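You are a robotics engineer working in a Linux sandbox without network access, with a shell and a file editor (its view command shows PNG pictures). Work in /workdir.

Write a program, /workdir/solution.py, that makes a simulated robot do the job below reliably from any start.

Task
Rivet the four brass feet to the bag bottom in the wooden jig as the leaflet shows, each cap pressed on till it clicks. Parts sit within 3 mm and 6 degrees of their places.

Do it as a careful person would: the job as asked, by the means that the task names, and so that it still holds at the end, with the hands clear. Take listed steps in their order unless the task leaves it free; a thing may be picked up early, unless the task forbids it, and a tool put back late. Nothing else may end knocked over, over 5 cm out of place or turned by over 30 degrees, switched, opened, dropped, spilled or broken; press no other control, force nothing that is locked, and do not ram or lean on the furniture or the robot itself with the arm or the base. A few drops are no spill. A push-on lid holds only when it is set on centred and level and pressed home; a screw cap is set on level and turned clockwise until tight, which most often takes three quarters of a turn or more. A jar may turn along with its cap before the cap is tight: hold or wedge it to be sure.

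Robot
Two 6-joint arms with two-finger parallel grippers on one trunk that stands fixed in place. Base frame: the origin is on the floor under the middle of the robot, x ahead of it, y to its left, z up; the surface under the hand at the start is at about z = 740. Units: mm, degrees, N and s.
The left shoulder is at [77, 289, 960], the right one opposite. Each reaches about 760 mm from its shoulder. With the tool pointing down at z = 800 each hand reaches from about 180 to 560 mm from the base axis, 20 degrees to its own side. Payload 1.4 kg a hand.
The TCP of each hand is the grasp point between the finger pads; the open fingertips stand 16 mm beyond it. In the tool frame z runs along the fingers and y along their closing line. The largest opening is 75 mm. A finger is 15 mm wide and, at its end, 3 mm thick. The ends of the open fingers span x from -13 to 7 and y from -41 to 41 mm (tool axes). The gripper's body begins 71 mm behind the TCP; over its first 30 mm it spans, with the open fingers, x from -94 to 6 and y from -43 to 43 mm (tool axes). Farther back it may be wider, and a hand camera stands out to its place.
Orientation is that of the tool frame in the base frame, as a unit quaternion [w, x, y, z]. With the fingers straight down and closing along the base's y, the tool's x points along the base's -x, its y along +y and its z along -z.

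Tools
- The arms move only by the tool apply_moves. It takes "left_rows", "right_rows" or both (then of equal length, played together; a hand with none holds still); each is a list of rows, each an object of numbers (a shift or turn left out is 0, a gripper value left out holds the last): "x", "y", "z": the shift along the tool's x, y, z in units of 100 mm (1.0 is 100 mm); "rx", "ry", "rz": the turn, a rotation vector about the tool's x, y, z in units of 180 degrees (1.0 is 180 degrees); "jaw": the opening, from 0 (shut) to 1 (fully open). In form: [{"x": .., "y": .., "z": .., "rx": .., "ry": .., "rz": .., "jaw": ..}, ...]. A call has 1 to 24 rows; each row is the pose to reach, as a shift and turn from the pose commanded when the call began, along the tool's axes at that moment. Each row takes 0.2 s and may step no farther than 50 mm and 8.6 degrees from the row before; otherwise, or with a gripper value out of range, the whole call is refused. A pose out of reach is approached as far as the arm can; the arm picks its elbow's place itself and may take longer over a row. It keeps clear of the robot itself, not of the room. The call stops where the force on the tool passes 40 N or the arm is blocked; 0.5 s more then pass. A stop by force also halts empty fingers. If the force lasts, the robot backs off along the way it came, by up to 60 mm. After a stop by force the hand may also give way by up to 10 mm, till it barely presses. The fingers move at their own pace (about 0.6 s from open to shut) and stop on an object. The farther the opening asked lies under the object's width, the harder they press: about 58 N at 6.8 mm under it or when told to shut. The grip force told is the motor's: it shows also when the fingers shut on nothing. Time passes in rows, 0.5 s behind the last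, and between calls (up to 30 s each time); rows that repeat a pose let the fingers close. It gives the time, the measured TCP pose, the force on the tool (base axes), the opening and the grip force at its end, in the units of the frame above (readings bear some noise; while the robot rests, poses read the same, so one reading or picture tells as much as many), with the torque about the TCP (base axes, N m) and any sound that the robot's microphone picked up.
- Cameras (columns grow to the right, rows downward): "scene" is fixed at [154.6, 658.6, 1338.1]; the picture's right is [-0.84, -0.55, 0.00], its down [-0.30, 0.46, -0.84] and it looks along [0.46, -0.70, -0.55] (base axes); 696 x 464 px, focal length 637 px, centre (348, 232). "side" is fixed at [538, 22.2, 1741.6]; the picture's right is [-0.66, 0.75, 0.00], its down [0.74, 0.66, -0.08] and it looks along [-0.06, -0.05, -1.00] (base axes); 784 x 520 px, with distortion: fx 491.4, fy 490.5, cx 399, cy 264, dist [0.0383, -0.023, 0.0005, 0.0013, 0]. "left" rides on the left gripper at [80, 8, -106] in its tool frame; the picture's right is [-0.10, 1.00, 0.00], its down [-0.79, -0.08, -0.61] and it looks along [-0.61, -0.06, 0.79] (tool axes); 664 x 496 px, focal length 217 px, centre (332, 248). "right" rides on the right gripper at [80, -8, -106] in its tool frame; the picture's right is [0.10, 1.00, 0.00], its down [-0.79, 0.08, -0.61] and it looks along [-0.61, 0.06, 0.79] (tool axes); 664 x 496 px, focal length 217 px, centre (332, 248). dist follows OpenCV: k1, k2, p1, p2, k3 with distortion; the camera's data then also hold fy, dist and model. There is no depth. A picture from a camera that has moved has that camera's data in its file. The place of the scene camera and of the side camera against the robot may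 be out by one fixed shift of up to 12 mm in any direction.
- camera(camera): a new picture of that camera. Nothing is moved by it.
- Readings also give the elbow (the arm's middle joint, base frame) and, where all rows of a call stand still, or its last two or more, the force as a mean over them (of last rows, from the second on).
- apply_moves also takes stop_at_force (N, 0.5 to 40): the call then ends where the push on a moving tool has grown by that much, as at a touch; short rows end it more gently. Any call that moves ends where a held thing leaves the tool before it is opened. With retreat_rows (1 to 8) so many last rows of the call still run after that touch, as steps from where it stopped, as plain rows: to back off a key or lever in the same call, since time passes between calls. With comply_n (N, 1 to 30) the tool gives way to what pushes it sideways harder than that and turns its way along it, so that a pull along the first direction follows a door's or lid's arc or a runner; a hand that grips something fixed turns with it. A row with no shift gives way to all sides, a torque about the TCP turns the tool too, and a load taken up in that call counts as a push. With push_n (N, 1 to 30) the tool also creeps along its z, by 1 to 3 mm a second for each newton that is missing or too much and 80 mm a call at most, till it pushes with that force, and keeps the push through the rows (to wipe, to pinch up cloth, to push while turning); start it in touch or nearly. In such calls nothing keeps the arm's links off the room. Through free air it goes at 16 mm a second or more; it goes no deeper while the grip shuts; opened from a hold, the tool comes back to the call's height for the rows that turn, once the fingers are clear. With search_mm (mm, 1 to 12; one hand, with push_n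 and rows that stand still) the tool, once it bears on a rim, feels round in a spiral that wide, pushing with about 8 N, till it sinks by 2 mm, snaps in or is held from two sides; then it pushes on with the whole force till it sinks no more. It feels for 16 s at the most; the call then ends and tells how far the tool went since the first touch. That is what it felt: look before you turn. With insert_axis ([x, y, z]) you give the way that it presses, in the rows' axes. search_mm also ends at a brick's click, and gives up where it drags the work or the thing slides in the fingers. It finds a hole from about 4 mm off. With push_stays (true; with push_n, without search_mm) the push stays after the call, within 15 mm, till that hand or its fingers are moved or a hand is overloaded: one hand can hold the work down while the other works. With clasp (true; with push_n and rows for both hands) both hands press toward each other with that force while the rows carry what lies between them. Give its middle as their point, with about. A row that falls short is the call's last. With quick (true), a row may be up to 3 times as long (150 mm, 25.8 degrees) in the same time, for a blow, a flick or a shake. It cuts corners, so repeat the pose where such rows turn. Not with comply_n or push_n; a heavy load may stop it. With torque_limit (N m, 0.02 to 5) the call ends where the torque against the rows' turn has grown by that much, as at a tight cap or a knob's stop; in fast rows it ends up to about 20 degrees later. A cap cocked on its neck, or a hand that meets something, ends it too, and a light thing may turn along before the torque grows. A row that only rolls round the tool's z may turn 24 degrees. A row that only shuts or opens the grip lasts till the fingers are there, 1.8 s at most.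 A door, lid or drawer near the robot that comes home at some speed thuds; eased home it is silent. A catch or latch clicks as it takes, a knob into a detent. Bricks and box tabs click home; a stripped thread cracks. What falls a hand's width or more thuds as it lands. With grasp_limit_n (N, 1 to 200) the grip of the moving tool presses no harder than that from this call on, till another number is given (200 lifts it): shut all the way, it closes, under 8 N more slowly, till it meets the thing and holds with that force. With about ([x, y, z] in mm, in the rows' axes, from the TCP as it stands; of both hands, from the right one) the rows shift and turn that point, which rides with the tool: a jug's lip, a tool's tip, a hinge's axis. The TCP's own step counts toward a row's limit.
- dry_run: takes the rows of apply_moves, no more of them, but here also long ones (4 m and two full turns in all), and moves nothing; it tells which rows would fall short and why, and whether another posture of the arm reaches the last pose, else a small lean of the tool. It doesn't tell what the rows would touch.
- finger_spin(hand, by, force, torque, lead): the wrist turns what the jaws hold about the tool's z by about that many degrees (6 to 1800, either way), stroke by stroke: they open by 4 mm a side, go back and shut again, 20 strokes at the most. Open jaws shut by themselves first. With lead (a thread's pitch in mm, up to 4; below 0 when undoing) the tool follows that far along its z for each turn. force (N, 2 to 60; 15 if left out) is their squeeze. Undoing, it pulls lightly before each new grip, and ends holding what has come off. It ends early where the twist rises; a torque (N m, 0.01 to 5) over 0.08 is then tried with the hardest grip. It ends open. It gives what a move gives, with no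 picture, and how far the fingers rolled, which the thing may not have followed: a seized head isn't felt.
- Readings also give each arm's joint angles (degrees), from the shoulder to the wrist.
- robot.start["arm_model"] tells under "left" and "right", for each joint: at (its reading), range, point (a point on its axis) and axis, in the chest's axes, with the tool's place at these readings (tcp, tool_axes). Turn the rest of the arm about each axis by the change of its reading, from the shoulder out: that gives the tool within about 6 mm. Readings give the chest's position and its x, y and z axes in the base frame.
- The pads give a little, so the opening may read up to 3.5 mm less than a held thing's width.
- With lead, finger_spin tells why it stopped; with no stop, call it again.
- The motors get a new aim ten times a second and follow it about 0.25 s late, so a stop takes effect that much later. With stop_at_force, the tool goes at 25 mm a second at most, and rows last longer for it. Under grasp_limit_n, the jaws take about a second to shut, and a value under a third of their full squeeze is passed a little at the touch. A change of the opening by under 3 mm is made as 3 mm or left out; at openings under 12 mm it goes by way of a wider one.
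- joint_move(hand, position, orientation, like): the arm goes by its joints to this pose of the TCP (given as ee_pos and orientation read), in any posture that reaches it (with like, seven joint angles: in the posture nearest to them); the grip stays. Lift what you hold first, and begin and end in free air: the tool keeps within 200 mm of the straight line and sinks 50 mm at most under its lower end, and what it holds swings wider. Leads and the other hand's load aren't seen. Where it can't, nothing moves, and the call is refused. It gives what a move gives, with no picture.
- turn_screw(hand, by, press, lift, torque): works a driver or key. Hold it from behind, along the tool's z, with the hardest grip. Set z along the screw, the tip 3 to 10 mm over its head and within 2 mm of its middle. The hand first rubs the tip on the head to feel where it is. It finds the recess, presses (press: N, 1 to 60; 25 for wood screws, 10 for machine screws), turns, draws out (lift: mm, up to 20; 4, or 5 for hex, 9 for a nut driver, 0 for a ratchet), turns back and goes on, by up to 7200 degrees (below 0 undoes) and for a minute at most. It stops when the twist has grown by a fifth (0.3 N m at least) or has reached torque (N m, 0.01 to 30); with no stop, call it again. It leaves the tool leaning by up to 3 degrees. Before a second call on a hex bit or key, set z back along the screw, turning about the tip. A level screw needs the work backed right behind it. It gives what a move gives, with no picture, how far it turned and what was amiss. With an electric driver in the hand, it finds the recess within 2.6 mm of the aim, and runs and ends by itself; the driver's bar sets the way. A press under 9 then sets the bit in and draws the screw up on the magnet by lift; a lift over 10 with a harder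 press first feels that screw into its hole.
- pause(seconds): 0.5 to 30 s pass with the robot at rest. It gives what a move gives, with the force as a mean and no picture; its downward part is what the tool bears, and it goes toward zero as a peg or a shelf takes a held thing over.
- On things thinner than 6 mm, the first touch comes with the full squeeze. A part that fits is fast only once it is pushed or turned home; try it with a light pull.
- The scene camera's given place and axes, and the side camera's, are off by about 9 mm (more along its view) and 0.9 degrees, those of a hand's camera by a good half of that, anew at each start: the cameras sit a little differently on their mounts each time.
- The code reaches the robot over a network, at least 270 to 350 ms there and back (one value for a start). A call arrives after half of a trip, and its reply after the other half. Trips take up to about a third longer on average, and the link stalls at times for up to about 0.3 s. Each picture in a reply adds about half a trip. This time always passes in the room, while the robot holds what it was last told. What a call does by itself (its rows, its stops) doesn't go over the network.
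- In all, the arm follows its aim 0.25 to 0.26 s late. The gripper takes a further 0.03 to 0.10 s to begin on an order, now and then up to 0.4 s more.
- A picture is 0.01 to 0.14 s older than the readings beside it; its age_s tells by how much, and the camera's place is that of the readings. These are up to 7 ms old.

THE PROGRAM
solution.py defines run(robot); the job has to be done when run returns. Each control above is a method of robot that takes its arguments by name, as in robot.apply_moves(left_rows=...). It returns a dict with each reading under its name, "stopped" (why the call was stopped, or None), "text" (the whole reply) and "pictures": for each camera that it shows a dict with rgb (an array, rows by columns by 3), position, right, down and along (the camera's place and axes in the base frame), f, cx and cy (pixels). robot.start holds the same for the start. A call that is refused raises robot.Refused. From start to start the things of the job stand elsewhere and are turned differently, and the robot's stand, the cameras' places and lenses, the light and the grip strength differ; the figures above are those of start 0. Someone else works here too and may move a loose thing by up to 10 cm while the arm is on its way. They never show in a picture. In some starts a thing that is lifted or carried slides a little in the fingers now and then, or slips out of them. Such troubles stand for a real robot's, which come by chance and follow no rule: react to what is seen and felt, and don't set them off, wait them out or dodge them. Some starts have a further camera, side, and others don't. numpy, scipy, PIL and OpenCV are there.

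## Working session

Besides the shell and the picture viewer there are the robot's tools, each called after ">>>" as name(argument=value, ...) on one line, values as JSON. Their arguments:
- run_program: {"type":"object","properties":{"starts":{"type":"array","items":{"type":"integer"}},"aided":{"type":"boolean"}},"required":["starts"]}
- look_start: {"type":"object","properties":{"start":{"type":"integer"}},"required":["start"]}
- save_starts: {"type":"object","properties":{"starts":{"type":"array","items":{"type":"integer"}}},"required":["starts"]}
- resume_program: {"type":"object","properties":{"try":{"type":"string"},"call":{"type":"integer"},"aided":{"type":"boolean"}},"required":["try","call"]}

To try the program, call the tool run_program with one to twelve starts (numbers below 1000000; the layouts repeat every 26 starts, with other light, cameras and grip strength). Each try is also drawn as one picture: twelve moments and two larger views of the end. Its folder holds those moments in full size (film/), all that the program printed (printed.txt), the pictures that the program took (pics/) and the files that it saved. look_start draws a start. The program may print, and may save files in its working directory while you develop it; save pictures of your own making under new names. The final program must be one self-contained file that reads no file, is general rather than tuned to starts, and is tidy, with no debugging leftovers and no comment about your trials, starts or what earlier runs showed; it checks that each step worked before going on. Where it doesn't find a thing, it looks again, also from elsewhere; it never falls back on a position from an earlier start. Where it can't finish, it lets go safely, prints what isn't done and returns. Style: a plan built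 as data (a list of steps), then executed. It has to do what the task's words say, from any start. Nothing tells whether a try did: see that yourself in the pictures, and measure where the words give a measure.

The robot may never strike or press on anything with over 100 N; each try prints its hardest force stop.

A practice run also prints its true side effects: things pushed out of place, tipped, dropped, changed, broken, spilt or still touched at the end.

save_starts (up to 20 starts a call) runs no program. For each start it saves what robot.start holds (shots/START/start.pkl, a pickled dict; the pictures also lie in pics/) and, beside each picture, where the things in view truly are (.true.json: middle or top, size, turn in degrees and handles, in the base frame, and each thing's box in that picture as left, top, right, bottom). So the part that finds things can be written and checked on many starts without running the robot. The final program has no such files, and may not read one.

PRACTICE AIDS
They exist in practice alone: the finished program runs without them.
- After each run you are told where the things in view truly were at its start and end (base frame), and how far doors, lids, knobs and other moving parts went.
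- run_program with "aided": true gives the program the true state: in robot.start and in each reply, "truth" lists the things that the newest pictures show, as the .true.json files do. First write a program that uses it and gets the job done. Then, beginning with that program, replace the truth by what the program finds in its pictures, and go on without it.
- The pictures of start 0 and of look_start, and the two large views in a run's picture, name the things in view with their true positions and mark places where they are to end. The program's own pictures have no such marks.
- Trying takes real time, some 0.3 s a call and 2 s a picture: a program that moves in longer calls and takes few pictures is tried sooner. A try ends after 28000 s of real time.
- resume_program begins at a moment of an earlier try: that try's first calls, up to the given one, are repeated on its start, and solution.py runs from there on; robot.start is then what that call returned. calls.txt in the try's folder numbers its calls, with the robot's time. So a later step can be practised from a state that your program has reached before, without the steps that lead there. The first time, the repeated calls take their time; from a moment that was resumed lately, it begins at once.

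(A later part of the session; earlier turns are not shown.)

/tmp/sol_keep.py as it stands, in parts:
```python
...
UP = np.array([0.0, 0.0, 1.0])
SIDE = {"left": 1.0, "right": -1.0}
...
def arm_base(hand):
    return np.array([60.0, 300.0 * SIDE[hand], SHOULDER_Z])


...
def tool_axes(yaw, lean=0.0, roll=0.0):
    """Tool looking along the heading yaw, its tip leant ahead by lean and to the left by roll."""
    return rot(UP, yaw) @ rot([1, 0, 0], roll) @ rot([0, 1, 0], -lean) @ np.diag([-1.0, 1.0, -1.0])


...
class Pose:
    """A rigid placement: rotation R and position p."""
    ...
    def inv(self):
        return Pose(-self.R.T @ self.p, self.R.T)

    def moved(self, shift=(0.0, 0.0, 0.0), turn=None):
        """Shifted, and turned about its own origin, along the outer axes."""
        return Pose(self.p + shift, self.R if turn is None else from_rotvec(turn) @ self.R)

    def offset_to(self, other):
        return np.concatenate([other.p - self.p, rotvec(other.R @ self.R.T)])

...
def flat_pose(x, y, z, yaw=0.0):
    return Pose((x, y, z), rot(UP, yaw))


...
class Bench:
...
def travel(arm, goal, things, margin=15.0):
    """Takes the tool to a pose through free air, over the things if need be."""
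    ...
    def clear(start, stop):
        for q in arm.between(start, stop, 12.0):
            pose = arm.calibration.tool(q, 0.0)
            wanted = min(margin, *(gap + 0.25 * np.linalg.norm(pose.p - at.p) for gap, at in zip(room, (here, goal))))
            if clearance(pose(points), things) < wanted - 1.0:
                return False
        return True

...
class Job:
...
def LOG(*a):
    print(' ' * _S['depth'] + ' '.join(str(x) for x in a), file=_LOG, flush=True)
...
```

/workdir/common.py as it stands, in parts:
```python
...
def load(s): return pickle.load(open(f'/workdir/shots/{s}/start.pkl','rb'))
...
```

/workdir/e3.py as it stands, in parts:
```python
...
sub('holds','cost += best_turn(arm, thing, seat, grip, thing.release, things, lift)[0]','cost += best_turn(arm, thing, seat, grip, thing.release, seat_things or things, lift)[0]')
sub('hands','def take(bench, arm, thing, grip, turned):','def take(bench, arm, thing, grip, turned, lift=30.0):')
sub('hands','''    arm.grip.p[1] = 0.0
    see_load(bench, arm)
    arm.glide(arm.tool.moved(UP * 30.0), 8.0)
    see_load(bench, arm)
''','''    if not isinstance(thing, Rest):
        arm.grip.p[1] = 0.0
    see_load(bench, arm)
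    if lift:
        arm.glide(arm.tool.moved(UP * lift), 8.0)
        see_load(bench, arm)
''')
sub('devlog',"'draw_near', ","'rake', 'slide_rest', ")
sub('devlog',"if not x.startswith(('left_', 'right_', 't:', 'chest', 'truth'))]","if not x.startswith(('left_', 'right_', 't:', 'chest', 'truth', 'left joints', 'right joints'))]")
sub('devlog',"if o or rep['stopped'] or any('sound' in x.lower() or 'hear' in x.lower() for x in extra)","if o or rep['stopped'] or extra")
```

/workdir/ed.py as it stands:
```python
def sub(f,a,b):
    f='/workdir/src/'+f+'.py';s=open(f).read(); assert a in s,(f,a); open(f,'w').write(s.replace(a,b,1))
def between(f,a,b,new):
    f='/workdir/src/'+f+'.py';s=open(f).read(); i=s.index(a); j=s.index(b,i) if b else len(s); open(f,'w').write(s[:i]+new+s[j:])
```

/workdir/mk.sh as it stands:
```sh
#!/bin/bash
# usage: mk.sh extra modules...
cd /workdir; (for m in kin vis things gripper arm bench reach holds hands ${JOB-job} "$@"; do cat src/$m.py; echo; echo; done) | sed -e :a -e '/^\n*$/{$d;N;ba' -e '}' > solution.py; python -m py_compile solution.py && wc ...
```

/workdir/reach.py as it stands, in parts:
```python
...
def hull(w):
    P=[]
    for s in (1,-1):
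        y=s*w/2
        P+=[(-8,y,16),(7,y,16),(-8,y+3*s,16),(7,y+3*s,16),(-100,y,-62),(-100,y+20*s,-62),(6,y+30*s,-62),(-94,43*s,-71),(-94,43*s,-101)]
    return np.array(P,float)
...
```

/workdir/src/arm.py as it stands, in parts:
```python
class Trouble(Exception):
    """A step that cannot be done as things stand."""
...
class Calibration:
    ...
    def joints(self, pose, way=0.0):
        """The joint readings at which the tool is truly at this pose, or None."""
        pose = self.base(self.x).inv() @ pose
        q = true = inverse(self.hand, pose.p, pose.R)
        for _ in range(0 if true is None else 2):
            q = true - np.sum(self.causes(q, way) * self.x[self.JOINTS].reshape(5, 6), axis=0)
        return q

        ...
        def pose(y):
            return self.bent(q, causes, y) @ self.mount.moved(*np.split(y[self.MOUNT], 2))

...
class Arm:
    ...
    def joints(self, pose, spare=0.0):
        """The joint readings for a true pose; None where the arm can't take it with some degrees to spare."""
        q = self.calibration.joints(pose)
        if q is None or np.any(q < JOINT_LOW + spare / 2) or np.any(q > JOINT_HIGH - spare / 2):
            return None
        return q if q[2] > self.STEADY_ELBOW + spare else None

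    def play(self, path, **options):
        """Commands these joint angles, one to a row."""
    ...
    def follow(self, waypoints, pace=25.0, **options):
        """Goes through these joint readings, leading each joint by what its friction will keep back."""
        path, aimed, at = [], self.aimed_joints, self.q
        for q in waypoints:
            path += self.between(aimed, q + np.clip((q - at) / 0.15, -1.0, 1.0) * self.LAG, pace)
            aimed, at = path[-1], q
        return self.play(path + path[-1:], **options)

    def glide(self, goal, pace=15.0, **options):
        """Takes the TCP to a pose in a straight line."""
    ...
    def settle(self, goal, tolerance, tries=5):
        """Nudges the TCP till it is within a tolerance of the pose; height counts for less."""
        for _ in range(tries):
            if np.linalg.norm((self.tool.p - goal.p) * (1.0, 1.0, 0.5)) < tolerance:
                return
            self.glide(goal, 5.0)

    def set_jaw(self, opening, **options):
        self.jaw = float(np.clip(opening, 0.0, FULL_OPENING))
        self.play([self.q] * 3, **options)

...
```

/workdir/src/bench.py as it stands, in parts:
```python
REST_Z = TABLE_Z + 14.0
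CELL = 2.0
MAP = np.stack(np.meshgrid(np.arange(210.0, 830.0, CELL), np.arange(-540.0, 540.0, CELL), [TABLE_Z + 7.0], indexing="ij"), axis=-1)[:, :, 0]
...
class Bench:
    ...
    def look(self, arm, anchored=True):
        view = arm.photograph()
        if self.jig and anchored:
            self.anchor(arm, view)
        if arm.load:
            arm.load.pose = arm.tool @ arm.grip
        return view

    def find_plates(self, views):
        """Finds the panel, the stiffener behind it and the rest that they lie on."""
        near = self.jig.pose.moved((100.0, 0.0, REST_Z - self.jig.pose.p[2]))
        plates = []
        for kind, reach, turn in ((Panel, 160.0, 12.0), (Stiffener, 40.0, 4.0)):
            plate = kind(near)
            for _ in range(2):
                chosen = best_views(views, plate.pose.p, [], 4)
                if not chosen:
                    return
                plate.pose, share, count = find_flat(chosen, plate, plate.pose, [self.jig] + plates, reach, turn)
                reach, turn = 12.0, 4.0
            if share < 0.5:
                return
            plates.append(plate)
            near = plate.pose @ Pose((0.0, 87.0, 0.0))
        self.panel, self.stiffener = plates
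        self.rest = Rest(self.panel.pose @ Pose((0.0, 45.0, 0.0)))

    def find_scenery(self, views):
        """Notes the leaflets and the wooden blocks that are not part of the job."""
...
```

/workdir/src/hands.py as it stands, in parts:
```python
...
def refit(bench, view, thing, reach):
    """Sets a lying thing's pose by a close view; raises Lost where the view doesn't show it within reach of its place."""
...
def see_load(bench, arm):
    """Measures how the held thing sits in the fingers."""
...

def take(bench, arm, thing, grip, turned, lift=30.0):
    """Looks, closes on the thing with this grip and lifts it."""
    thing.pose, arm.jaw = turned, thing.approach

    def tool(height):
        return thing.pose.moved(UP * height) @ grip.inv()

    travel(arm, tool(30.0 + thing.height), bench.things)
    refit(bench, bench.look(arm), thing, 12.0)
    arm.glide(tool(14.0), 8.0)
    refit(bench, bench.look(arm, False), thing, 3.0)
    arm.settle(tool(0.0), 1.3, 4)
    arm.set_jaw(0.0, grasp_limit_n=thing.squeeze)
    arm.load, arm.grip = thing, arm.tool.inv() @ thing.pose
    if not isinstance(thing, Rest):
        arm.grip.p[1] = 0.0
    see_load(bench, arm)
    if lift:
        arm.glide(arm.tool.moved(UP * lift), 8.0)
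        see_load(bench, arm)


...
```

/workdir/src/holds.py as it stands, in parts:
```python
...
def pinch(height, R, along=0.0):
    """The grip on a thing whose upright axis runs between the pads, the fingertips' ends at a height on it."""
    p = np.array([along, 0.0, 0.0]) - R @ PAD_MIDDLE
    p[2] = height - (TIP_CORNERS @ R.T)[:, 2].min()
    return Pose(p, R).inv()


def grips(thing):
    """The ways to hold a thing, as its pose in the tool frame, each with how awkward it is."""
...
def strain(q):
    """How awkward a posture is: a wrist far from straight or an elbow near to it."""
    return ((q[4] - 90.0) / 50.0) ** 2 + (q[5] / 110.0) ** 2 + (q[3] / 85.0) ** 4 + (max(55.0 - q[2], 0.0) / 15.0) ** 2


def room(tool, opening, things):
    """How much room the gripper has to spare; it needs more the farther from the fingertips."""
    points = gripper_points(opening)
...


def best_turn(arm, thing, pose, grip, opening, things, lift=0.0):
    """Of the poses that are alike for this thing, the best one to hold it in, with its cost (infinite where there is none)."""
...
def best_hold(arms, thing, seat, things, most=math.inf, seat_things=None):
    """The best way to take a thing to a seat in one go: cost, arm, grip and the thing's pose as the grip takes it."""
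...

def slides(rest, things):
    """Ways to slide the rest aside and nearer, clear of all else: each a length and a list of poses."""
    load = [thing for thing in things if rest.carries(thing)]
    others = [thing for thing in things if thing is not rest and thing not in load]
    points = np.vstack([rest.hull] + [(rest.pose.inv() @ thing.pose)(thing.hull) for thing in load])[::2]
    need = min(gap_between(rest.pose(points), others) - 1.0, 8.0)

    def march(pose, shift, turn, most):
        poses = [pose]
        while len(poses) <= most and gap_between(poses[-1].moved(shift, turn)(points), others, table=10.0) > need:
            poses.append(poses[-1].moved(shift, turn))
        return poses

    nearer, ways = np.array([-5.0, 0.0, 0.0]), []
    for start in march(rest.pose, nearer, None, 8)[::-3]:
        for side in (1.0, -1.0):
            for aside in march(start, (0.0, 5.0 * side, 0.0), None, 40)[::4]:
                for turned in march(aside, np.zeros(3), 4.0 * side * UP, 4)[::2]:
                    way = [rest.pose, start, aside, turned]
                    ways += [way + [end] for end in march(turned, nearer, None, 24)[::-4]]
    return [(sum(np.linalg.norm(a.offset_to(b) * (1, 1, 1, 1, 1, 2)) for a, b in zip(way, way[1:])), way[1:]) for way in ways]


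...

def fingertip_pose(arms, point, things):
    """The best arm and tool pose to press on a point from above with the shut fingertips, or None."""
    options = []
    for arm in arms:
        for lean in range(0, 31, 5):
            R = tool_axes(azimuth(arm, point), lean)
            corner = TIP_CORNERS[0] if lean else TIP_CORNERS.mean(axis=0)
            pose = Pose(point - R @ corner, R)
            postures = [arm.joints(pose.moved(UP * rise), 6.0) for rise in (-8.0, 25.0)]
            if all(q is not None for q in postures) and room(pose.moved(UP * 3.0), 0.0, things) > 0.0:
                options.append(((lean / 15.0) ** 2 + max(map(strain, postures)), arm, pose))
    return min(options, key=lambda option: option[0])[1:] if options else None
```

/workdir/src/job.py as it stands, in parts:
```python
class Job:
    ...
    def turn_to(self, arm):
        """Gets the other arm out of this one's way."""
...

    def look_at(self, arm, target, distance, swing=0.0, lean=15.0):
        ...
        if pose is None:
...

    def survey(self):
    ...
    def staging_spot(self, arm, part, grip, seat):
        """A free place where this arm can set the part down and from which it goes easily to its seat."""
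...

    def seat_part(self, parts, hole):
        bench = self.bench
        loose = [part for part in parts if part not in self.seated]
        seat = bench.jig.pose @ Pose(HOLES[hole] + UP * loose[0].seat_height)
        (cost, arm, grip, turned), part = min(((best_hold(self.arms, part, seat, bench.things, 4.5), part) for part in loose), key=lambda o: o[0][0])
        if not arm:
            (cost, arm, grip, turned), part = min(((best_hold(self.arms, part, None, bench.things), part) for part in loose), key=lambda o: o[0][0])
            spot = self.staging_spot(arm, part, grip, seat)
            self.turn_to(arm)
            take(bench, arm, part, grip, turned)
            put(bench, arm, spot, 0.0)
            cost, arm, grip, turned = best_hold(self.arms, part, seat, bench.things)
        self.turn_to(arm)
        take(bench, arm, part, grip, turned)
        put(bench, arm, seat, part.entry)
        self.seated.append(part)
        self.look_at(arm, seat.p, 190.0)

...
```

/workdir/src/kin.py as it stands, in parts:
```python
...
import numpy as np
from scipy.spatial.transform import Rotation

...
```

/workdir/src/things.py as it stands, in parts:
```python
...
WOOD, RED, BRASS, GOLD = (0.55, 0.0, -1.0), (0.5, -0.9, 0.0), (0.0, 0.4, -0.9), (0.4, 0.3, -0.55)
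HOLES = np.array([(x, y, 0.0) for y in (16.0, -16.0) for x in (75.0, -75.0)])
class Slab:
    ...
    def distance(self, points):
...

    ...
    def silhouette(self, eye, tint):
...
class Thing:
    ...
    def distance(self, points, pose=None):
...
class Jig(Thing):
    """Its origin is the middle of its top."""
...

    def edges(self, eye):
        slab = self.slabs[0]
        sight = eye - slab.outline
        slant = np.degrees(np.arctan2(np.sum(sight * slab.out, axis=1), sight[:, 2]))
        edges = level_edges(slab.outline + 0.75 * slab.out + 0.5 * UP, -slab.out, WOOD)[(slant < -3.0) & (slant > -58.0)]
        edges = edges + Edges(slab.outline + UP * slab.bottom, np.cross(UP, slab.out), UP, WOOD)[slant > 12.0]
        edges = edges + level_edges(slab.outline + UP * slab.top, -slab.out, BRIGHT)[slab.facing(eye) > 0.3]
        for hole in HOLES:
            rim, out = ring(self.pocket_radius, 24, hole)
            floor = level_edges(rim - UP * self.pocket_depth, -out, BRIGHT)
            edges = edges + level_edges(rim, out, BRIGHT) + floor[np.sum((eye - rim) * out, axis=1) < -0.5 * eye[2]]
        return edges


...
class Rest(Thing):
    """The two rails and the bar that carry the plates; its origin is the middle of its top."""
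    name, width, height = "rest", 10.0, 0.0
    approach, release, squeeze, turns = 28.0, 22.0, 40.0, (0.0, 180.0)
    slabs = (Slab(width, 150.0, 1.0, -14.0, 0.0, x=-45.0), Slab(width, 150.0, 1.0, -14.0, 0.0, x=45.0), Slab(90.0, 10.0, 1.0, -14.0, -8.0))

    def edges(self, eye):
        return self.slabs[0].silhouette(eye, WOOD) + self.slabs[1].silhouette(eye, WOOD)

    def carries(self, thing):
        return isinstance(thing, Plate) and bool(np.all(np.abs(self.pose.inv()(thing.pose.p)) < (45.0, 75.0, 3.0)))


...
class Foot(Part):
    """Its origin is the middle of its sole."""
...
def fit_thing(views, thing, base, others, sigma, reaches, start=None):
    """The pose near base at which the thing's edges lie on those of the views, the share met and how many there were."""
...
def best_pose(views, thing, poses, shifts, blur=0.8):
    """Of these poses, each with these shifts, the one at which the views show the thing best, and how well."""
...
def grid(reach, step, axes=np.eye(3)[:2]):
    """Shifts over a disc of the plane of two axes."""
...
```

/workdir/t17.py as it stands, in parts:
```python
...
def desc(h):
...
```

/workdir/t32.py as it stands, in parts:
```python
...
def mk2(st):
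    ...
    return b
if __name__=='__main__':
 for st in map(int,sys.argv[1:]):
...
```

```bash
cd /workdir && cat > t33.py <<'E'
from t32 import *
from scipy import ndimage
def freegrid(b,capsin=True):
    rest=b.rest;load=[t for t in b.things if rest.carries(t)]
    others=[t for t in b.things if t is not rest and t not in load and (capsin or not isinstance(t,Cap))]
    M=MAP.copy()
    lo=np.min([t.distance(M) for t in others],axis=0).astype(np.float32)
    M[...,2]=756
    hi=np.min([t.distance(M) for t in others if not isinstance(t,Cap)],axis=0).astype(np.float32)
    A=rest.hull[rest.hull[:,2]<-10];B=np.vstack([(rest.pose.inv()@t.pose)(t.hull) for t in load])[::2]
    xs,ys,ts=np.arange(-150,31,10),np.arange(-260,261,10),np.arange(-60,61,6)
    G=np.zeros((len(xs),len(ys),len(ts)))
    sh=np.stack(np.meshgrid(xs,ys,indexing='ij'),-1)
    for k,t in enumerate(ts):
        P=rest.pose.moved(turn=UP*t);g=[]
        for pts,D in ((A,lo),(B,hi)):
            ij=np.rint((P(pts)[:,:2]+sh[:,:,None]-MAP[0,0,:2])/CELL).astype(int)
            g.append(D[ij[...,0].clip(0,D.shape[0]-1),ij[...,1].clip(0,D.shape[1]-1)].min(-1))
        G[:,:,k]=np.minimum(*g)
    s=(15,26,10);lab,_=ndimage.label(G>min(6,G[s]-1),np.ones((3,3,3)))
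    return [(xs[i],ys[j],ts[k]) for i,j,k in np.argwhere(lab==lab[s])]
def quick(plate,pose):
    best=99
    for aw,g in GR[type(plate)]:
        if aw>best: break
        for a in arms:
            if (pose.p[1]*SIDE[a.hand])<-120: continue
            for t in (0,180):
                q=a.joints(pose.moved(turn=UP*t)@g.inv(),6.0)
                if q is not None: best=min(best,aw+strain(q))
    return best
GR={k:sorted([(((l+10)/25)**2,pinch(k.height-4.5,tool_axes(0,l))) for l in (-30,-20,-10,10,20,30)],key=lambda o:o[0]) for k in (Panel,Stiffener)}
if __name__=='__main__':
 for st in map(int,sys.argv[1:]):
    b=mk2(st)
    for p,hole in zip(b.feet,HOLES): p.pose=b.jig.pose@Pose(hole+UP*p.seat_height)
    s=f'{st} jig{b.jig.pose.p[:2].round()}'
    for kind in (b.panel,b.stiffener):
        seat=b.jig.pose@Pose(UP*kind.seat_height);h=best_hold(arms,kind,seat,b.things,5)
        if not h[1]:
          for capsin in (True,False):
            F=freegrid(b,capsin);F.sort(key=lambda f:np.linalg.norm(np.array(f)*(1,1,2)))
            rel=b.rest.pose.inv()@kind.pose;res=[];seen=set()
            top={}
            for f in F:
                key=(f[1]//20,f[2]);top[key]=min(top.get(key,f),f)
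            for f in top.values():
                P=b.rest.pose.moved((f[0],f[1],0),UP*f[2])@rel
                if min(np.linalg.norm((P.p-arm_base(h))[:2]) for h in SIDE)>680: continue
                c=quick(kind,P);res.append((c+np.linalg.norm(np.array(f)*(1,1,2))/100,c,f))
            res.sort();riders=[b.rest]+[t for t in b.things if b.rest.carries(t)];others=[t for t in b.things if t not in riders and (capsin or not isinstance(t,Cap))]
            best=(99,)
            for _,c,f in res[:12]:
                goal=b.rest.pose.moved((f[0],f[1],0),UP*f[2]);moved=[type(t)(goal@b.rest.pose.inv()@t.pose) for t in riders]
                h=best_hold(arms,moved[riders.index(kind)],seat,others+moved,8)
                if h[1]:
                    rh=best_hold(arms,b.rest,goal,others+riders,12,seat_things=others+moved[1:])
                    tot=h[0]+0.3*rh[0]+np.linalg.norm(np.array(f)*(1,1,2))/100
                    if tot<best[0]: best=(tot,tuple(map(int,f)),desc(h),desc(rh))
            s+=f'\n   {kind.name[:3]} caps{int(capsin)} n{len(F)} '+' | '.join(map(str,best[1:]))
            if best[0]<8: break
        kind.pose=seat
    print(s,flush=True)
E
(OMP_NUM_THREADS=1 python t33.py 0 1 2 3 4 5 6 7 8 9 10 11 12 > /tmp/a.txt 2>&1 & OMP_NUM_THREADS=1 python t33.py 13 14 15 16 17 18 19 20 21 22 23 24 25 > /tmp/b.txt 2>&1; wait); cat /tmp/a.txt /tmp/b.txt
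```

```text
0 jig[511.  30.]
   red caps1 n1719 (-40, 130, 18) | 0.0 2.7 l lean-15 roll0 q2=60 q4=75 q5=105 | 0.0 9.4 l lean40 roll0 q2=51 q4=98 q5=9
   sti caps1 n3133 (-130, 150, 18) | 1.0 2.7 l lean-10 roll0 q2=60 q4=80 q5=102 | -41.0 3.3 l lean30 roll0 q2=53 q4=96 q5=11
1 jig[461.  80.]
   sti caps1 n1368 (-100, 160, 0) | 1.0 1.8 l lean-5 roll0 q2=59 q4=95 q5=-79 | -44.0 2.4 l lean15 roll0 q2=54 q4=94 q5=15
2 jig[511. -20.]
   red caps1 n591 (-30, 110, 12) | 1.0 4.1 l lean25 roll3 q2=51 q4=69 q5=-62 | None
   red caps0 n1570 (-30, 110, 12) | 1.0 4.1 l lean25 roll3 q2=51 q4=69 q5=-62 | None
   sti caps1 n1485 (-110, 150, 18) | 2.0 4.4 l lean25 roll3 q2=58 q4=69 q5=-62 | -56.0 3.9 l lean30 roll0 q2=55 q4=102 q5=21
3 jig[461. -20.]
   sti caps1 n1397 (-80, 160, 54) | 2.0 2.1 l lean15 roll0 q2=64 q4=85 q5=-21 | -56.0 4.3 r lean30 roll0 q2=77 q4=104 q5=25
4 jig[461.  80.]
   sti caps1 n1236 (-110, 180, 0) | 1.0 1.8 l lean-5 roll0 q2=63 q4=95 q5=-76 | -44.0 2.5 l lean15 roll0 q2=52 q4=96 q5=21
5 jig[461. -70.]
   red caps1 n759 (-20, -50, 12) | 1.0 3.7 r lean-5 roll0 q2=45 q4=85 q5=106 | -2.0 8.6 r lean30 roll0 q2=44 q4=107 q5=32
   sti caps1 n1784 (-90, 140, 60) | 2.0 3.1 l lean25 roll0 q2=84 q4=80 q5=-22 | -41.0 3.6 r lean30 roll0 q2=65 q4=108 q5=34
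6 jig[461. -20.]
   sti caps1 n3645 (-80, -150, -48) | 1.0 1.8 r lean10 roll0 q2=55 q4=85 q5=-27 | -43.0 3.6 r lean20 roll0 q2=49 q4=100 q5=28
7 jig[461. -20.]
   sti caps1 n1097 (-70, 150, 54) | 2.0 2.1 l lean15 roll0 q2=65 q4=84 q5=-21 | -41.0 4.3 r lean30 roll0 q2=75 q4=104 q5=27
8 jig[461. -70.]
   sti caps1 n2015 (-80, 130, 60) | 2.0 3.0 l lean25 roll0 q2=84 q4=85 q5=-12 | -42.0 3.6 r lean25 roll0 q2=70 q4=101 q5=26
9 jig[461.  80.]
   sti caps1 n1363 (-110, 50, 0) | 1.0 1.8 l lean-5 roll0 q2=61 q4=95 q5=-77 | -45.0 2.2 l lean10 roll0 q2=54 q4=91 q5=6
10 jig[461. -20.]
   sti caps1 n1012 (-80, 170, 48) | 2.0 2.1 l lean15 roll0 q2=68 q4=85 q5=-21 | -41.0 3.8 r lean30 roll0 q2=51 q4=103 q5=24
11 jig[461.  30.]
   sti caps1 n1861 (-70, 140, 48) | 1.0 1.9 l lean10 roll0 q2=53 q4=85 q5=-28 | -43.0 3.4 l lean20 roll0 q2=57 q4=99 q5=26
12 jig[ 511. -120.]
   sti caps1 n4647 (-150, -180, -18) | 1.0 1.9 r lean-0 roll0 q2=57 q4=90 q5=-64 | -59.0 3.0 r lean20 roll0 q2=56 q4=97 q5=20
13 jig[461. -70.]
   sti caps1 n5280 (-80, -100, 12) | 1.0 2.0 r lean-5 roll0 q2=52 q4=95 q5=-85 | -44.0 2.3 r lean15 roll0 q2=64 q4=94 q5=16
14 jig[511. -20.]
   red caps1 n1901 (-40, -160, -6) | 0.0 2.8 r lean-15 roll0 q2=55 q4=76 q5=106 | -2.0 10.6 r lean45 roll0 q2=47 q4=111 q5=22
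   sti caps1 n3081 (-130, 160, 12) | 2.0 4.5 l lean25 roll3 q2=58 q4=68 q5=-67 | -39.0 4.3 l lean35 roll0 q2=46 q4=104 q5=20
15 jig[461.  80.]
   sti caps1 n5905 (-130, 170, 0) | 1.0 1.8 l lean-5 roll0 q2=63 q4=95 q5=-79 | -43.0 2.7 l lean20 roll0 q2=52 q4=95 q5=15
16 jig[461. -20.]
   sti caps1 n3455 (-120, -160, -6) | 1.0 2.0 r lean5 roll0 q2=56 q4=85 q5=-71 | -42.0 3.0 r lean25 roll0 q2=56 q4=99 q5=20
17 jig[ 511. -120.]
   red caps1 n1695 (-10, -20, -12) | 0.0 3.3 r lean-20 roll0 q2=46 q4=71 q5=111 | 0.0 8.6 r lean35 roll0 q2=54 q4=98 q5=12
   sti caps1 n2780 (-150, -200, -24) | 1.0 2.0 r lean-0 roll0 q2=54 q4=90 q5=-66 | -42.0 3.0 r lean25 roll0 q2=55 q4=96 q5=13
18 jig[461. -20.]
   sti caps1 n1394 (-80, 160, 54) | 2.0 2.1 l lean15 roll0 q2=64 q4=85 q5=-21 | -56.0 4.3 r lean30 roll0 q2=77 q4=104 q5=25
19 jig[461. -20.]
   sti caps1 n1434 (-30, -80, -12) | -1.0 3.7 r lean-25 roll0 q2=47 q4=67 q5=113 | -43.0 2.9 r lean20 roll0 q2=55 q4=99 q5=26
20 jig[ 461. -120.]
   sti caps1 n1436 (-30, -110, -18) | -0.0 3.1 r lean-20 roll0 q2=46 q4=71 q5=105 | -44.0 2.5 r lean15 roll0 q2=59 q4=94 q5=15
21 jig[461. -70.]
   sti caps1 n3275 (-120, -180, -12) | 1.0 1.6 r lean-5 roll0 q2=60 q4=95 q5=-66 | -61.0 2.7 r lean15 roll0 q2=58 q4=95 q5=20
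22 jig[461. -20.]
   sti caps1 n1635 (-80, 160, 54) | 2.0 2.2 l lean15 roll0 q2=62 q4=83 q5=-25 | -42.0 4.1 l lean25 roll0 q2=50 q4=100 q5=23
23 jig[511. -20.]
   red caps1 n498 (-20, -150, -6) | 0.0 3.1 r lean-20 roll0 q2=50 q4=70 q5=103 | 2.0 10.1 r lean45 roll0 q2=52 q4=109 q5=20
   sti caps1 n1365 (-130, 170, 18) | 2.0 4.4 l lean25 roll3 q2=71 q4=69 q5=-60 | -56.0 4.1 l lean30 roll0 q2=49 q4=103 q5=24
24 jig[461. -20.]
   sti caps1 n1363 (-80, 160, 54) | 2.0 2.1 l lean15 roll0 q2=64 q4=85 q5=-21 | -56.0 4.3 r lean30 roll0 q2=77 q4=104 q5=25
25 jig[461.  30.]
   sti caps1 n109 (-30, 140, 18) | 0.0 3.0 l lean-15 roll0 q2=54 q4=76 q5=114 | -43.0 2.9 l lean20 roll0 q2=58 q4=99 q5=27
```

```bash
cd /workdir && cat > /tmp/e.py <<'E'
import sys; sys.path.insert(0,'/workdir')
from ed import *
sub('kin','from scipy.spatial','from scipy import ndimage\nfrom scipy.spatial')
sub('things','approach, release, squeeze, turns = 28.0, 22.0, 40.0, (0.0, 180.0)','approach, release, squeeze, turns = 28.0, 24.0, 40.0, (0.0,)')
sub('things','''    def edges(self, eye):
        return self.slabs[0].silhouette(eye, WOOD)''','''    home = None

    def edges(self, eye):
        return self.slabs[0].silhouette(eye, WOOD)''')
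sub('bench','''        self.rest = Rest(self.panel.pose @ Pose((0.0, 45.0, 0.0)))
''','''        self.rest = Rest(self.panel.pose @ Pose((0.0, 45.0, 0.0)))
        self.rest.home = self.rest.pose
''')
between('holds','def slides(','def fingertip_pose','''class Slides:
    """The ways along which the rest can be slid with its load, on a grid of shifts and turns from its home."""
    GRID = np.stack(np.meshgrid(np.arange(-160.0, 31.0, 10.0), np.arange(-240.0, 241.0, 10.0), np.arange(-60.0, 61.0, 6.0), indexing="ij"), axis=-1)
    WEIGHTS = np.array([1.0, 1.0, 2.5])
    MOVES = np.indices((3, 3, 3)).transpose(1, 2, 3, 0) - 1
    STEPS = np.linalg.norm(MOVES * (GRID[1, 1, 1] - GRID[0, 0, 0]) * WEIGHTS, axis=3)

    def __init__(self, rest, things):
        self.rest, self.load = rest, [thing for thing in things if rest.carries(thing)]
        self.fixed = [thing for thing in things if thing is not rest and thing not in self.load]
        gaps = self.gaps(rest.hull[::2], self.fixed)
        for plate in self.load:
            gaps = np.minimum(gaps, self.gaps((rest.pose.inv() @ plate.pose)(plate.hull[::2]), self.fixed))
        self.start = self.cell(rest.pose)
        toll = np.where(gaps > min(gaps[self.start] - 1.0, 6.0), 2.0 * np.maximum(16.0 - gaps, 0.0), np.inf)
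        self.lengths, before = np.full(toll.shape, np.inf), None
        self.lengths[self.start] = 0.0
        while not np.array_equal(self.lengths, before):
            before = self.lengths
            self.lengths = np.minimum(before, ndimage.grey_erosion(before, structure=-self.STEPS, mode="nearest") + toll)

    def gaps(self, points, things):
        """The least distance from these points of the rest to the things, all over the grid."""
        distances = np.min([thing.distance(MAP) for thing in things], axis=0)
        turned = [self.rest.home.moved(turn=UP * turn)(points) - MAP[0, 0] for turn in self.GRID[0, 0, :, 2]]
        return np.stack([ndimage.map_coordinates(distances, np.moveaxis(self.GRID[:, :, :1, :2] + at[:, :2], -1, 0) / CELL, order=0).min(axis=2)
                         for at in turned], axis=2)

    def cell(self, pose):
        misfit = np.linalg.norm((self.GRID - self.rest.home.offset_to(pose)[[0, 1, 5]]) * self.WEIGHTS, axis=3)
        return np.unravel_index(misfit.argmin(), misfit.shape)

    def pose(self, cell):
        x, y, turn = self.GRID[cell]
        return self.rest.home.moved((x, y, 0.0), UP * turn)

    def way(self, cell):
        """The poses from the rest's own to a cell."""
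        way, lengths = [], np.pad(self.lengths, 1, constant_values=np.inf)
        while cell != self.start:
            way.append(self.pose(cell))
            around = lengths[tuple(slice(k, k + 3) for k in cell)] + np.where(self.STEPS > 0, self.STEPS, np.inf)
            cell = tuple(cell + self.MOVES.reshape(-1, 3)[around.argmin()])
        return [self.rest.pose] + way[::-1]

    def riders(self, pose):
        """The load as it lies with the rest at a pose."""
        return [type(plate)(pose @ self.rest.pose.inv() @ plate.pose) for plate in self.load]

    def best_drag(self, arms, way):
        """The best way to hold a rail all along a way: cost, arm and grip."""
        best = (math.inf, None, None)
        for awkward, grip in sorted(grips(self.rest), key=lambda option: option[0]):
            for arm in arms if awkward < best[0] else ():
                tools = [pose @ grip.inv() for pose in way[:-1:2] + way[-1:]]
                postures = [arm.joints(tool, 4.0) for tool in tools]
                if all(q is not None for q in postures) and awkward + max(map(strain, postures)) < best[0]:
                    ends = [best_turn(arm, self.rest, pose, grip, self.rest.approach, self.fixed + self.riders(pose))[0] for pose in (way[0], way[-1])]
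                    cost = awkward + max(*map(strain, postures), *ends)
                    if cost < best[0] and all(room(tool, self.rest.width, self.fixed) > 2.0 for tool in tools):
                        best = (cost, arm, grip)
        return best

    def best_for(self, arms, plate, seat, most):
        """The slide after which a plate on the rest goes best to its seat, if that costs under most: way, arm and grip."""
        holds = [(awkward + best_turn(arm, plate, seat, grip, plate.release, self.fixed, 4.0)[0], arm, grip.inv())
                 for awkward, grip in sorted(grips(plate), key=lambda option: option[0]) if awkward < 2.1 for arm in arms]
        holds = sorted((hold for hold in holds if hold[0] < 4.0), key=lambda hold: hold[0])[:14:2]
        cells = {(rows[min(k, len(rows) - 1)], y, turn) for y, turn in np.ndindex(self.lengths.shape[1:]) if y % 2 == 0
                 for rows in [np.flatnonzero(np.isfinite(self.lengths[:, y, turn]))] for k in (1, 4) if len(rows)}

        def promise(cell):
            pose = self.riders(self.pose(cell))[self.load.index(plate)].pose
            postures = [(cost, arm.joints(turned @ tool, 6.0)) for turned in (pose, pose.moved(turn=UP * 180.0)) for cost, arm, tool in holds
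                        if np.linalg.norm((pose.p - arm_base(arm.hand))[:2]) < 680.0]
            return min([cost + strain(q) for cost, q in postures if q is not None], default=math.inf) + self.lengths[cell] / 120.0

        best = (most, None)
        for _, cell in sorted((promise(cell), cell) for cell in cells)[:30:2]:
            way, bother = self.way(cell), self.lengths[cell] / 120.0
            riders = self.riders(way[-1])
            cost = bother + best_hold(arms, riders[self.load.index(plate)], seat, self.fixed + riders + [Rest(way[-1])], best[0] - bother)[0]
            if cost < best[0] - 0.5:
                drag, arm, grip = self.best_drag(arms, way)
                best = min(best, (cost + 0.25 * drag, (way, arm, grip)), key=lambda option: option[0])
        return best[1]


''')
E
python /tmp/e.py
cat > t34.py <<'E'
from t32 import *
for st in map(int,sys.argv[1:]):
    b=mk2(st);b.rest.home=b.rest.pose
    for p,hole in zip(b.feet,HOLES): p.pose=b.jig.pose@Pose(hole+UP*p.seat_height)
    s=f'{st} jig{b.jig.pose.p[:2].round()}'
    for kind in (b.panel,b.stiffener):
        seat=b.jig.pose@Pose(UP*kind.seat_height);h=best_hold(arms,kind,seat,b.things,4.5);t0=time.time()
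        if not h[1]:
            S=Slides(b.rest,b.things);r=S.best_for(arms,kind,seat,11)
            if r:
                way,a,g=r;dr=S.best_drag(arms,way)
                for t,n in zip(S.load,S.riders(way[-1])): t.pose=n.pose
                b.rest.pose=way[-1]
                s+=f'\n   {kind.name[:3]} {b.rest.home.offset_to(way[-1])[[0,1,5]].round()} len{S.lengths[S.cell(way[-1])]:.0f} drag {desc((dr[0],a,g,way[0]))} | {desc(best_hold(arms,kind,seat,b.things))} {time.time()-t0:.0f}s'
            else: s+=f'\n   {kind.name[:3]} NONE relay {desc(best_hold(arms,kind,b.jig.pose@Pose((9,0,23.65)),b.things))}'
        kind.pose=seat
    S=Slides(b.rest,b.things);c=S.cell(b.rest.home)
    s+=' back %.1f'%(S.best_drag(arms,S.way(c))[0] if np.isfinite(S.lengths[c]) else -1)
    print(s,flush=True)
E
(OMP_NUM_THREADS=1 python t34.py 0 1 2 3 4 5 6 7 8 9 10 11 12 > /tmp/a.txt 2>&1 & OMP_NUM_THREADS=1 python t34.py 13 14 15 16 17 18 19 20 21 22 23 24 25 > /tmp/b.txt 2>&1; wait); cat /tmp/a.txt /tmp/b.txt
```

```text
0 jig[511.  30.]
   red [-30. 140.  18.] len172 drag 0.0 6.7 l lean40 roll0 q2=51 q4=98 q5=9 | 0.0 2.8 l lean-15 roll0 q2=54 q4=75 q5=103 13s
   sti [-130.  160.   18.] len112 drag -44.0 1.5 l lean15 roll0 q2=56 q4=95 q5=17 | 1.0 2.7 l lean-10 roll0 q2=60 q4=80 q5=101 8s back 1.7
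1 jig[461.  80.]
   sti [-90. 180.   0.] len255 drag -44.0 1.5 l lean15 roll0 q2=54 q4=94 q5=15 | 1.0 1.9 l lean-5 roll0 q2=56 q4=95 q5=-82 8s back 0.7
2 jig[511. -20.]
   red NONE relay 72.0 10.1 r lean-30 roll6 q2=41 q4=62 q5=105
   sti [-110.  160.   24.] len279 drag -56.0 2.9 l lean30 roll0 q2=55 q4=102 q5=21 | 2.0 4.3 l lean25 roll3 q2=63 q4=70 q5=-57 14s back 2.3
3 jig[461. -20.]
   sti [-70. 160.  48.] len244 drag -59.0 2.8 l lean20 roll0 q2=44 q4=100 q5=29 | 2.0 2.2 l lean15 roll0 q2=55 q4=83 q5=-27 5s back 2.0
4 jig[461.  80.]
   sti [-90. 200.  -6.] len281 drag -44.0 1.6 l lean15 roll0 q2=52 q4=96 q5=21 | 1.0 1.9 l lean-5 roll0 q2=57 q4=85 q5=82 8s back 0.8
5 jig[461. -70.]
   red [-30. 100.  30.] len148 drag 0.0 6.2 l lean35 roll0 q2=50 q4=101 q5=16 | 1.0 3.1 l lean20 roll3 q2=64 q4=79 q5=-42 11s
   sti [-120.  140.   24.] len125 drag -45.0 1.4 l lean10 roll0 q2=59 q4=97 q5=43 | 2.0 3.5 l lean25 roll0 q2=77 q4=69 q5=-56 11s back 1.4
6 jig[461. -20.]
   sti [ -60. -160.  -48.] len241 drag -43.0 2.2 r lean20 roll0 q2=49 q4=100 q5=28 | 2.0 2.1 r lean15 roll0 q2=56 q4=83 q5=-28 4s back 1.5
7 jig[461. -20.]
   sti [-60. 160.  54.] len422 drag -43.0 2.4 l lean20 roll0 q2=44 q4=100 q5=28 | 2.0 2.2 l lean15 roll0 q2=61 q4=84 q5=-22 4s back 1.7
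8 jig[461. -70.]
   sti [ -80. -240.  -54.] len582 drag -44.0 1.8 r lean15 roll0 q2=47 q4=97 q5=25 | 1.0 1.6 r lean5 roll0 q2=58 q4=87 q5=-34 5s back 1.0
9 jig[461.  80.]
   sti [-100.   60.    0.] len142 drag -45.0 1.3 l lean10 roll0 q2=54 q4=91 q5=6 | 1.0 1.8 l lean-5 roll0 q2=57 q4=95 q5=-78 8s back 0.5
10 jig[461. -20.]
   red [  0. -20. -12.] len38 drag -2.0 5.5 r lean30 roll0 q2=49 q4=98 q5=15 | -0.0 3.4 r lean-25 roll0 q2=57 q4=67 q5=113 8s
   sti [-60. 180.  36.] len369 drag -42.0 2.7 l lean25 roll0 q2=44 q4=101 q5=25 | 2.0 2.3 l lean15 roll0 q2=52 q4=82 q5=-33 4s back 1.8
11 jig[461.  30.]
   sti [-70. 160.  54.] len285 drag -44.0 2.3 l lean15 roll0 q2=43 q4=97 q5=26 | 1.0 1.8 l lean10 roll0 q2=57 q4=86 q5=-25 6s back 1.5
12 jig[ 511. -120.]
   sti [-130. -220.  -60.] len362 drag -43.0 2.2 r lean20 roll0 q2=45 q4=97 q5=20 | 1.0 1.8 r lean5 roll0 q2=52 q4=87 q5=-32 6s back 1.5
13 jig[461. -70.]
   sti [-50. 200.  42.] len362 drag -42.0 2.2 r lean25 roll0 q2=83 q4=97 q5=16 | 2.0 3.2 l lean25 roll0 q2=55 q4=78 q5=-28 7s back 1.5
14 jig[511. -20.]
   red NONE relay 68.0 10.8 r lean-35 roll6 q2=41 q4=57 q5=103
   sti [-110. -240.  -18.] len412 drag -39.0 3.4 r lean35 roll0 q2=47 q4=107 q5=26 | 0.0 2.9 r lean-15 roll0 q2=58 q4=76 q5=107 11s back 2.8
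15 jig[461.  80.]
   sti [-120.  180.    0.] len273 drag -43.0 1.7 l lean20 roll0 q2=52 q4=95 q5=15 | 1.0 1.9 l lean-5 roll0 q2=59 q4=95 q5=-81 8s back 1.0
16 jig[461. -20.]
   red [-20. -20.   0.] len28 drag 0.0 5.9 r lean35 roll0 q2=55 q4=102 q5=18 | -0.0 3.4 r lean-25 roll0 q2=50 q4=66 q5=103 12s
   sti [ -70. -140.  -48.] len253 drag -44.0 2.0 r lean15 roll0 q2=45 q4=95 q5=19 | 2.0 2.3 r lean15 roll0 q2=49 q4=82 q5=-33 4s back 1.9
17 jig[ 511. -120.]
   red [-10. -20. -12.] len61 drag 0.0 6.0 r lean35 roll0 q2=54 q4=98 q5=12 | 0.0 3.3 r lean-20 roll0 q2=46 q4=71 q5=111 12s
   sti [-120. -220.  -60.] len342 drag -43.0 2.0 r lean20 roll0 q2=52 q4=99 q5=25 | 1.0 2.0 r lean10 roll0 q2=54 q4=84 q5=-37 6s back 1.6
18 jig[461. -20.]
   sti [-70. 160.  48.] len244 drag -59.0 2.8 l lean20 roll0 q2=44 q4=100 q5=29 | 2.0 2.2 l lean15 roll0 q2=55 q4=83 q5=-27 5s back 2.0
19 jig[461. -20.]
   sti [-60. 180.  48.] len268 drag -42.0 2.7 l lean25 roll0 q2=45 q4=102 q5=28 | 2.0 2.3 l lean15 roll0 q2=52 q4=82 q5=-29 7s back 2.0
20 jig[ 461. -120.]
   sti [-150.  220.  -18.] len383 drag -59.0 2.6 r lean20 roll0 q2=77 q4=96 q5=16 | 3.0 4.1 r lean30 roll0 q2=52 q4=74 q5=-29 18s back 1.9
21 jig[461. -70.]
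   sti [ -70. -160.  -54.] len263 drag -44.0 1.8 r lean15 roll0 q2=47 q4=95 q5=20 | 1.0 1.8 r lean10 roll0 q2=54 q4=85 q5=-31 5s back 1.1
22 jig[461. -20.]
   red [-10. -20.   0.] len32 drag -2.0 5.7 r lean30 roll0 q2=47 q4=105 q5=27 | -0.0 3.4 r lean-25 roll0 q2=60 q4=67 q5=113 11s
   sti [-70. 160.  54.] len268 drag -59.0 2.7 l lean20 roll0 q2=45 q4=99 q5=26 | 2.0 2.2 l lean15 roll0 q2=56 q4=83 q5=-26 7s back 2.0
23 jig[511. -20.]
   red NONE relay 75.0 9.7 r lean-25 roll6 q2=41 q4=67 q5=102
   sti [-130.  180.   18.] len308 drag -56.0 3.1 l lean30 roll0 q2=49 q4=103 q5=24 | 2.0 4.4 l lean25 roll3 q2=71 q4=69 q5=-61 16s back 2.5
24 jig[461. -20.]
   sti [-70. 160.  48.] len244 drag -59.0 2.8 l lean20 roll0 q2=44 q4=100 q5=29 | 2.0 2.2 l lean15 roll0 q2=55 q4=83 q5=-27 5s back 2.0
25 jig[461.  30.]
   sti NONE relay None back 1.0
```

```bash
cd /workdir && cat > /tmp/e.py <<'E'
import sys; sys.path.insert(0,'/workdir')
from ed import *
between('hands','def take(',None,'''def take(bench, arm, thing, grip, turned):
    """Looks, and closes on the thing with this grip."""
    thing.pose, arm.jaw = turned, thing.approach

    def tool(height):
        return thing.pose.moved(UP * height) @ grip.inv()

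    travel(arm, tool(30.0 + thing.height), bench.things)
    refit(bench, bench.look(arm), thing, 12.0)
    arm.glide(tool(14.0), 8.0)
    refit(bench, bench.look(arm, False), thing, 3.0)
    arm.settle(tool(0.0), 1.3, 4)
    arm.set_jaw(0.0, grasp_limit_n=thing.squeeze)
    arm.load, arm.grip = thing, arm.tool.inv() @ thing.pose
    arm.grip.p[1] = (grip.inv().R @ grip.R)[1] @ (0.0, grip.p[1], 0.0) if isinstance(thing, Rest) else 0.0
    see_load(bench, arm)


def lift(bench, arm):
    arm.glide(arm.tool.moved(UP * 25.0), 8.0)
    see_load(bench, arm)


def let_go(arm):
    """Opens the fingers and lifts them clear."""
    opening, arm.load = arm.load.release, None
    arm.set_jaw(opening)
    arm.glide(arm.tool.moved(UP * 30.0), 8.0)


def press(arm, force, rows, **options):
    """Pushes straight down; tells whether a click was heard."""
    arm.play([arm.aimed_joints] * rows, push_n=force, insert_axis=list(map(float, arm.aim.R.T @ -UP)), **options)


def put(bench, arm, seat, entry=0.0):
    """Sets the held thing down at a seat that it enters over the last entry millimetres."""
    thing = arm.load
    others = [other for other in bench.things if other is not thing]
    seat = best_turn(arm, thing, seat, arm.grip, thing.release, others, 0.0 if isinstance(thing, Part) else 6.0)[1]
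    if seat is None:
        raise Trouble(f"the {thing.name} can't be brought to its place as it is held")

    def tool(height):
        return seat.moved(UP * height) @ arm.grip.inv()

    def entered():
        see_load(bench, arm)
        return not entry or (thing.pose.p - seat.p)[2] < lowest + 0.65 * entry

    travel(arm, tool(entry + 20.0), bench.things)
    see_load(bench, arm)
    for _ in range(3):
        arm.glide(tool(entry + 6.0), 5.0)
        see_load(bench, arm)
        arm.settle(tool(entry + 2.5), 0.9, 4)
        lowest = next((h for h in range(7) if room(tool(h), thing.release, others) > -1.0), 7)
        arm.glide(tool(lowest - 1.5), 3.0)
        if entered():
            break
        press(arm, 8.0, 2, search_mm=4.0)
        if entered():
            break
    else:
        raise Trouble(f"the {thing.name} does not go into its place")
    if isinstance(thing, Cap) and entry:
        press(arm, 25.0, 8)
        see_load(bench, arm)
    let_go(arm)
    thing.pose = seat
''')
sub('hands','arm.grip.p[1] = (grip.inv().R @ grip.R)[1] @ (0.0, grip.p[1], 0.0) if isinstance(thing, Rest) else 0.0','arm.grip.p[1] = grip.p[1]')
between('job','    def seat_part',None,'''    def carry(self, thing, hold, seat, entry=0.0):
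        _, arm, grip, turned = hold
        if not arm:
            raise Trouble(f"neither hand can take the {thing.name}")
        self.turn_to(arm)
        take(self.bench, arm, thing, grip, turned)
        lift(self.bench, arm)
        put(self.bench, arm, seat, entry)
        return arm

    def inspect(self, arm, thing, seat):
        """Measures from two sides how a thing sits at a seat."""
        views = self.look_at(arm, seat.p, 190.0, 30.0) + self.look_at(arm, seat.p, 190.0, -30.0)
        seat = thing.pose
        rough, _ = best_pose(views, thing, [seat.moved(UP * rise) for rise in np.arange(0.0, thing.entry + 1.0, 1.5)], grid(5.0, 1.0))
        thing.pose, share, _ = fit_thing(views, thing, rough, self.bench.things, (2.0, 2.0, 2.0, 3.0, 3.0, 1e-3 if isinstance(thing, Part) else 2.0), (3, 2, 2))
        LOG('INSPECT', thing.name, seat.offset_to(rough), seat.offset_to(thing.pose), share)
        thing.pose = seat

    def seat_part(self, parts, hole):
        bench = self.bench
        loose = [part for part in parts if part not in self.seated]
        seat = bench.jig.pose @ Pose(HOLES[hole] + UP * loose[0].seat_height)
        hold, part = min(((best_hold(self.arms, part, seat, bench.things, 4.5), part) for part in loose), key=lambda o: o[0][0])
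        if not hold[1]:
            hold, part = min(((best_hold(self.arms, part, None, bench.things), part) for part in loose), key=lambda o: o[0][0])
            self.carry(part, hold, self.staging_spot(hold[1], part, hold[2], seat))
            hold = best_hold(self.arms, part, seat, bench.things)
        arm = self.carry(part, hold, seat, part.entry)
        self.seated.append(part)
        self.inspect(arm, part, seat)

    def slide_rest(self, slides, way, arm, grip):
        bench, rest = self.bench, self.bench.rest
        self.turn_to(arm)
        places = [rest.pose.inv() @ plate.pose for plate in slides.load]
        take(bench, arm, rest, grip, rest.pose)
        line = [arm.calibration.joints(pose.moved(UP * 0.5) @ arm.grip.inv()) for pose in way[1:]]
        arm.follow([q for q in line if q is not None], 8.0)
        for plate, place in zip(slides.load, places):
            plate.pose = rest.pose @ place
        see_load(bench, arm)
        arm.settle(way[-1].moved(UP * 0.5) @ arm.grip.inv(), 2.0, 2)
        for plate, place in zip(slides.load, places):
            plate.pose = rest.pose @ place
        let_go(arm)
        view = self.look_at(arm, rest.pose.p, 220.0, 0.0, 25.0)
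        for thing in slides.load + [rest]:
            thing.pose = flat_pose(*thing.pose.p[:2], REST_Z, thing.pose.yaw)
            refit(bench, view[0], thing, 12.0)

    def lay_plate(self, plate):
        bench = self.bench
        seat = bench.jig.pose @ Pose(UP * plate.seat_height)
        hold = best_hold(self.arms, plate, seat, bench.things, 4.5)
        if not hold[1]:
            slides = Slides(bench.rest, bench.things)
            slide = slides.best_for(self.arms, plate, seat, 11.0)
            if slide:
                self.slide_rest(slides, *slide)
            else:
                perch = bench.jig.pose @ Pose((9.0, 0.0, Foot.height - Jig.pocket_depth))
                arm = self.carry(plate, best_hold(self.arms, plate, perch, bench.things), perch)
                refit(bench, self.look_at(arm, perch.p, 220.0)[0], plate, 20.0)
            hold = best_hold(self.arms, plate, seat, bench.things)
        arm = self.carry(plate, hold, seat, plate.entry)
        self.inspect(arm, plate, seat)

    def return_rest(self):
        rest = self.bench.rest
        slides = Slides(rest, self.bench.things)
        cell = slides.cell(rest.home)
        if slides.lengths[cell] > 15.0:
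            way = slides.way(cell)
            self.slide_rest(slides, way, *slides.best_drag(self.arms, way)[1:])


def run(robot):
    job = Job(robot)
    job.survey()
    for hole in range(4):
        job.seat_part(job.bench.feet, hole)
    job.lay_plate(job.bench.panel)
    job.lay_plate(job.bench.stiffener)
    job.return_rest()
    for hole in range(4):
        job.seat_part(job.bench.caps, hole)
''')
sub('devlog',"'rake', ","'return_rest', ")
E
python /tmp/e.py && ./mk.sh devlog
```

```text
1648 solution.py
```

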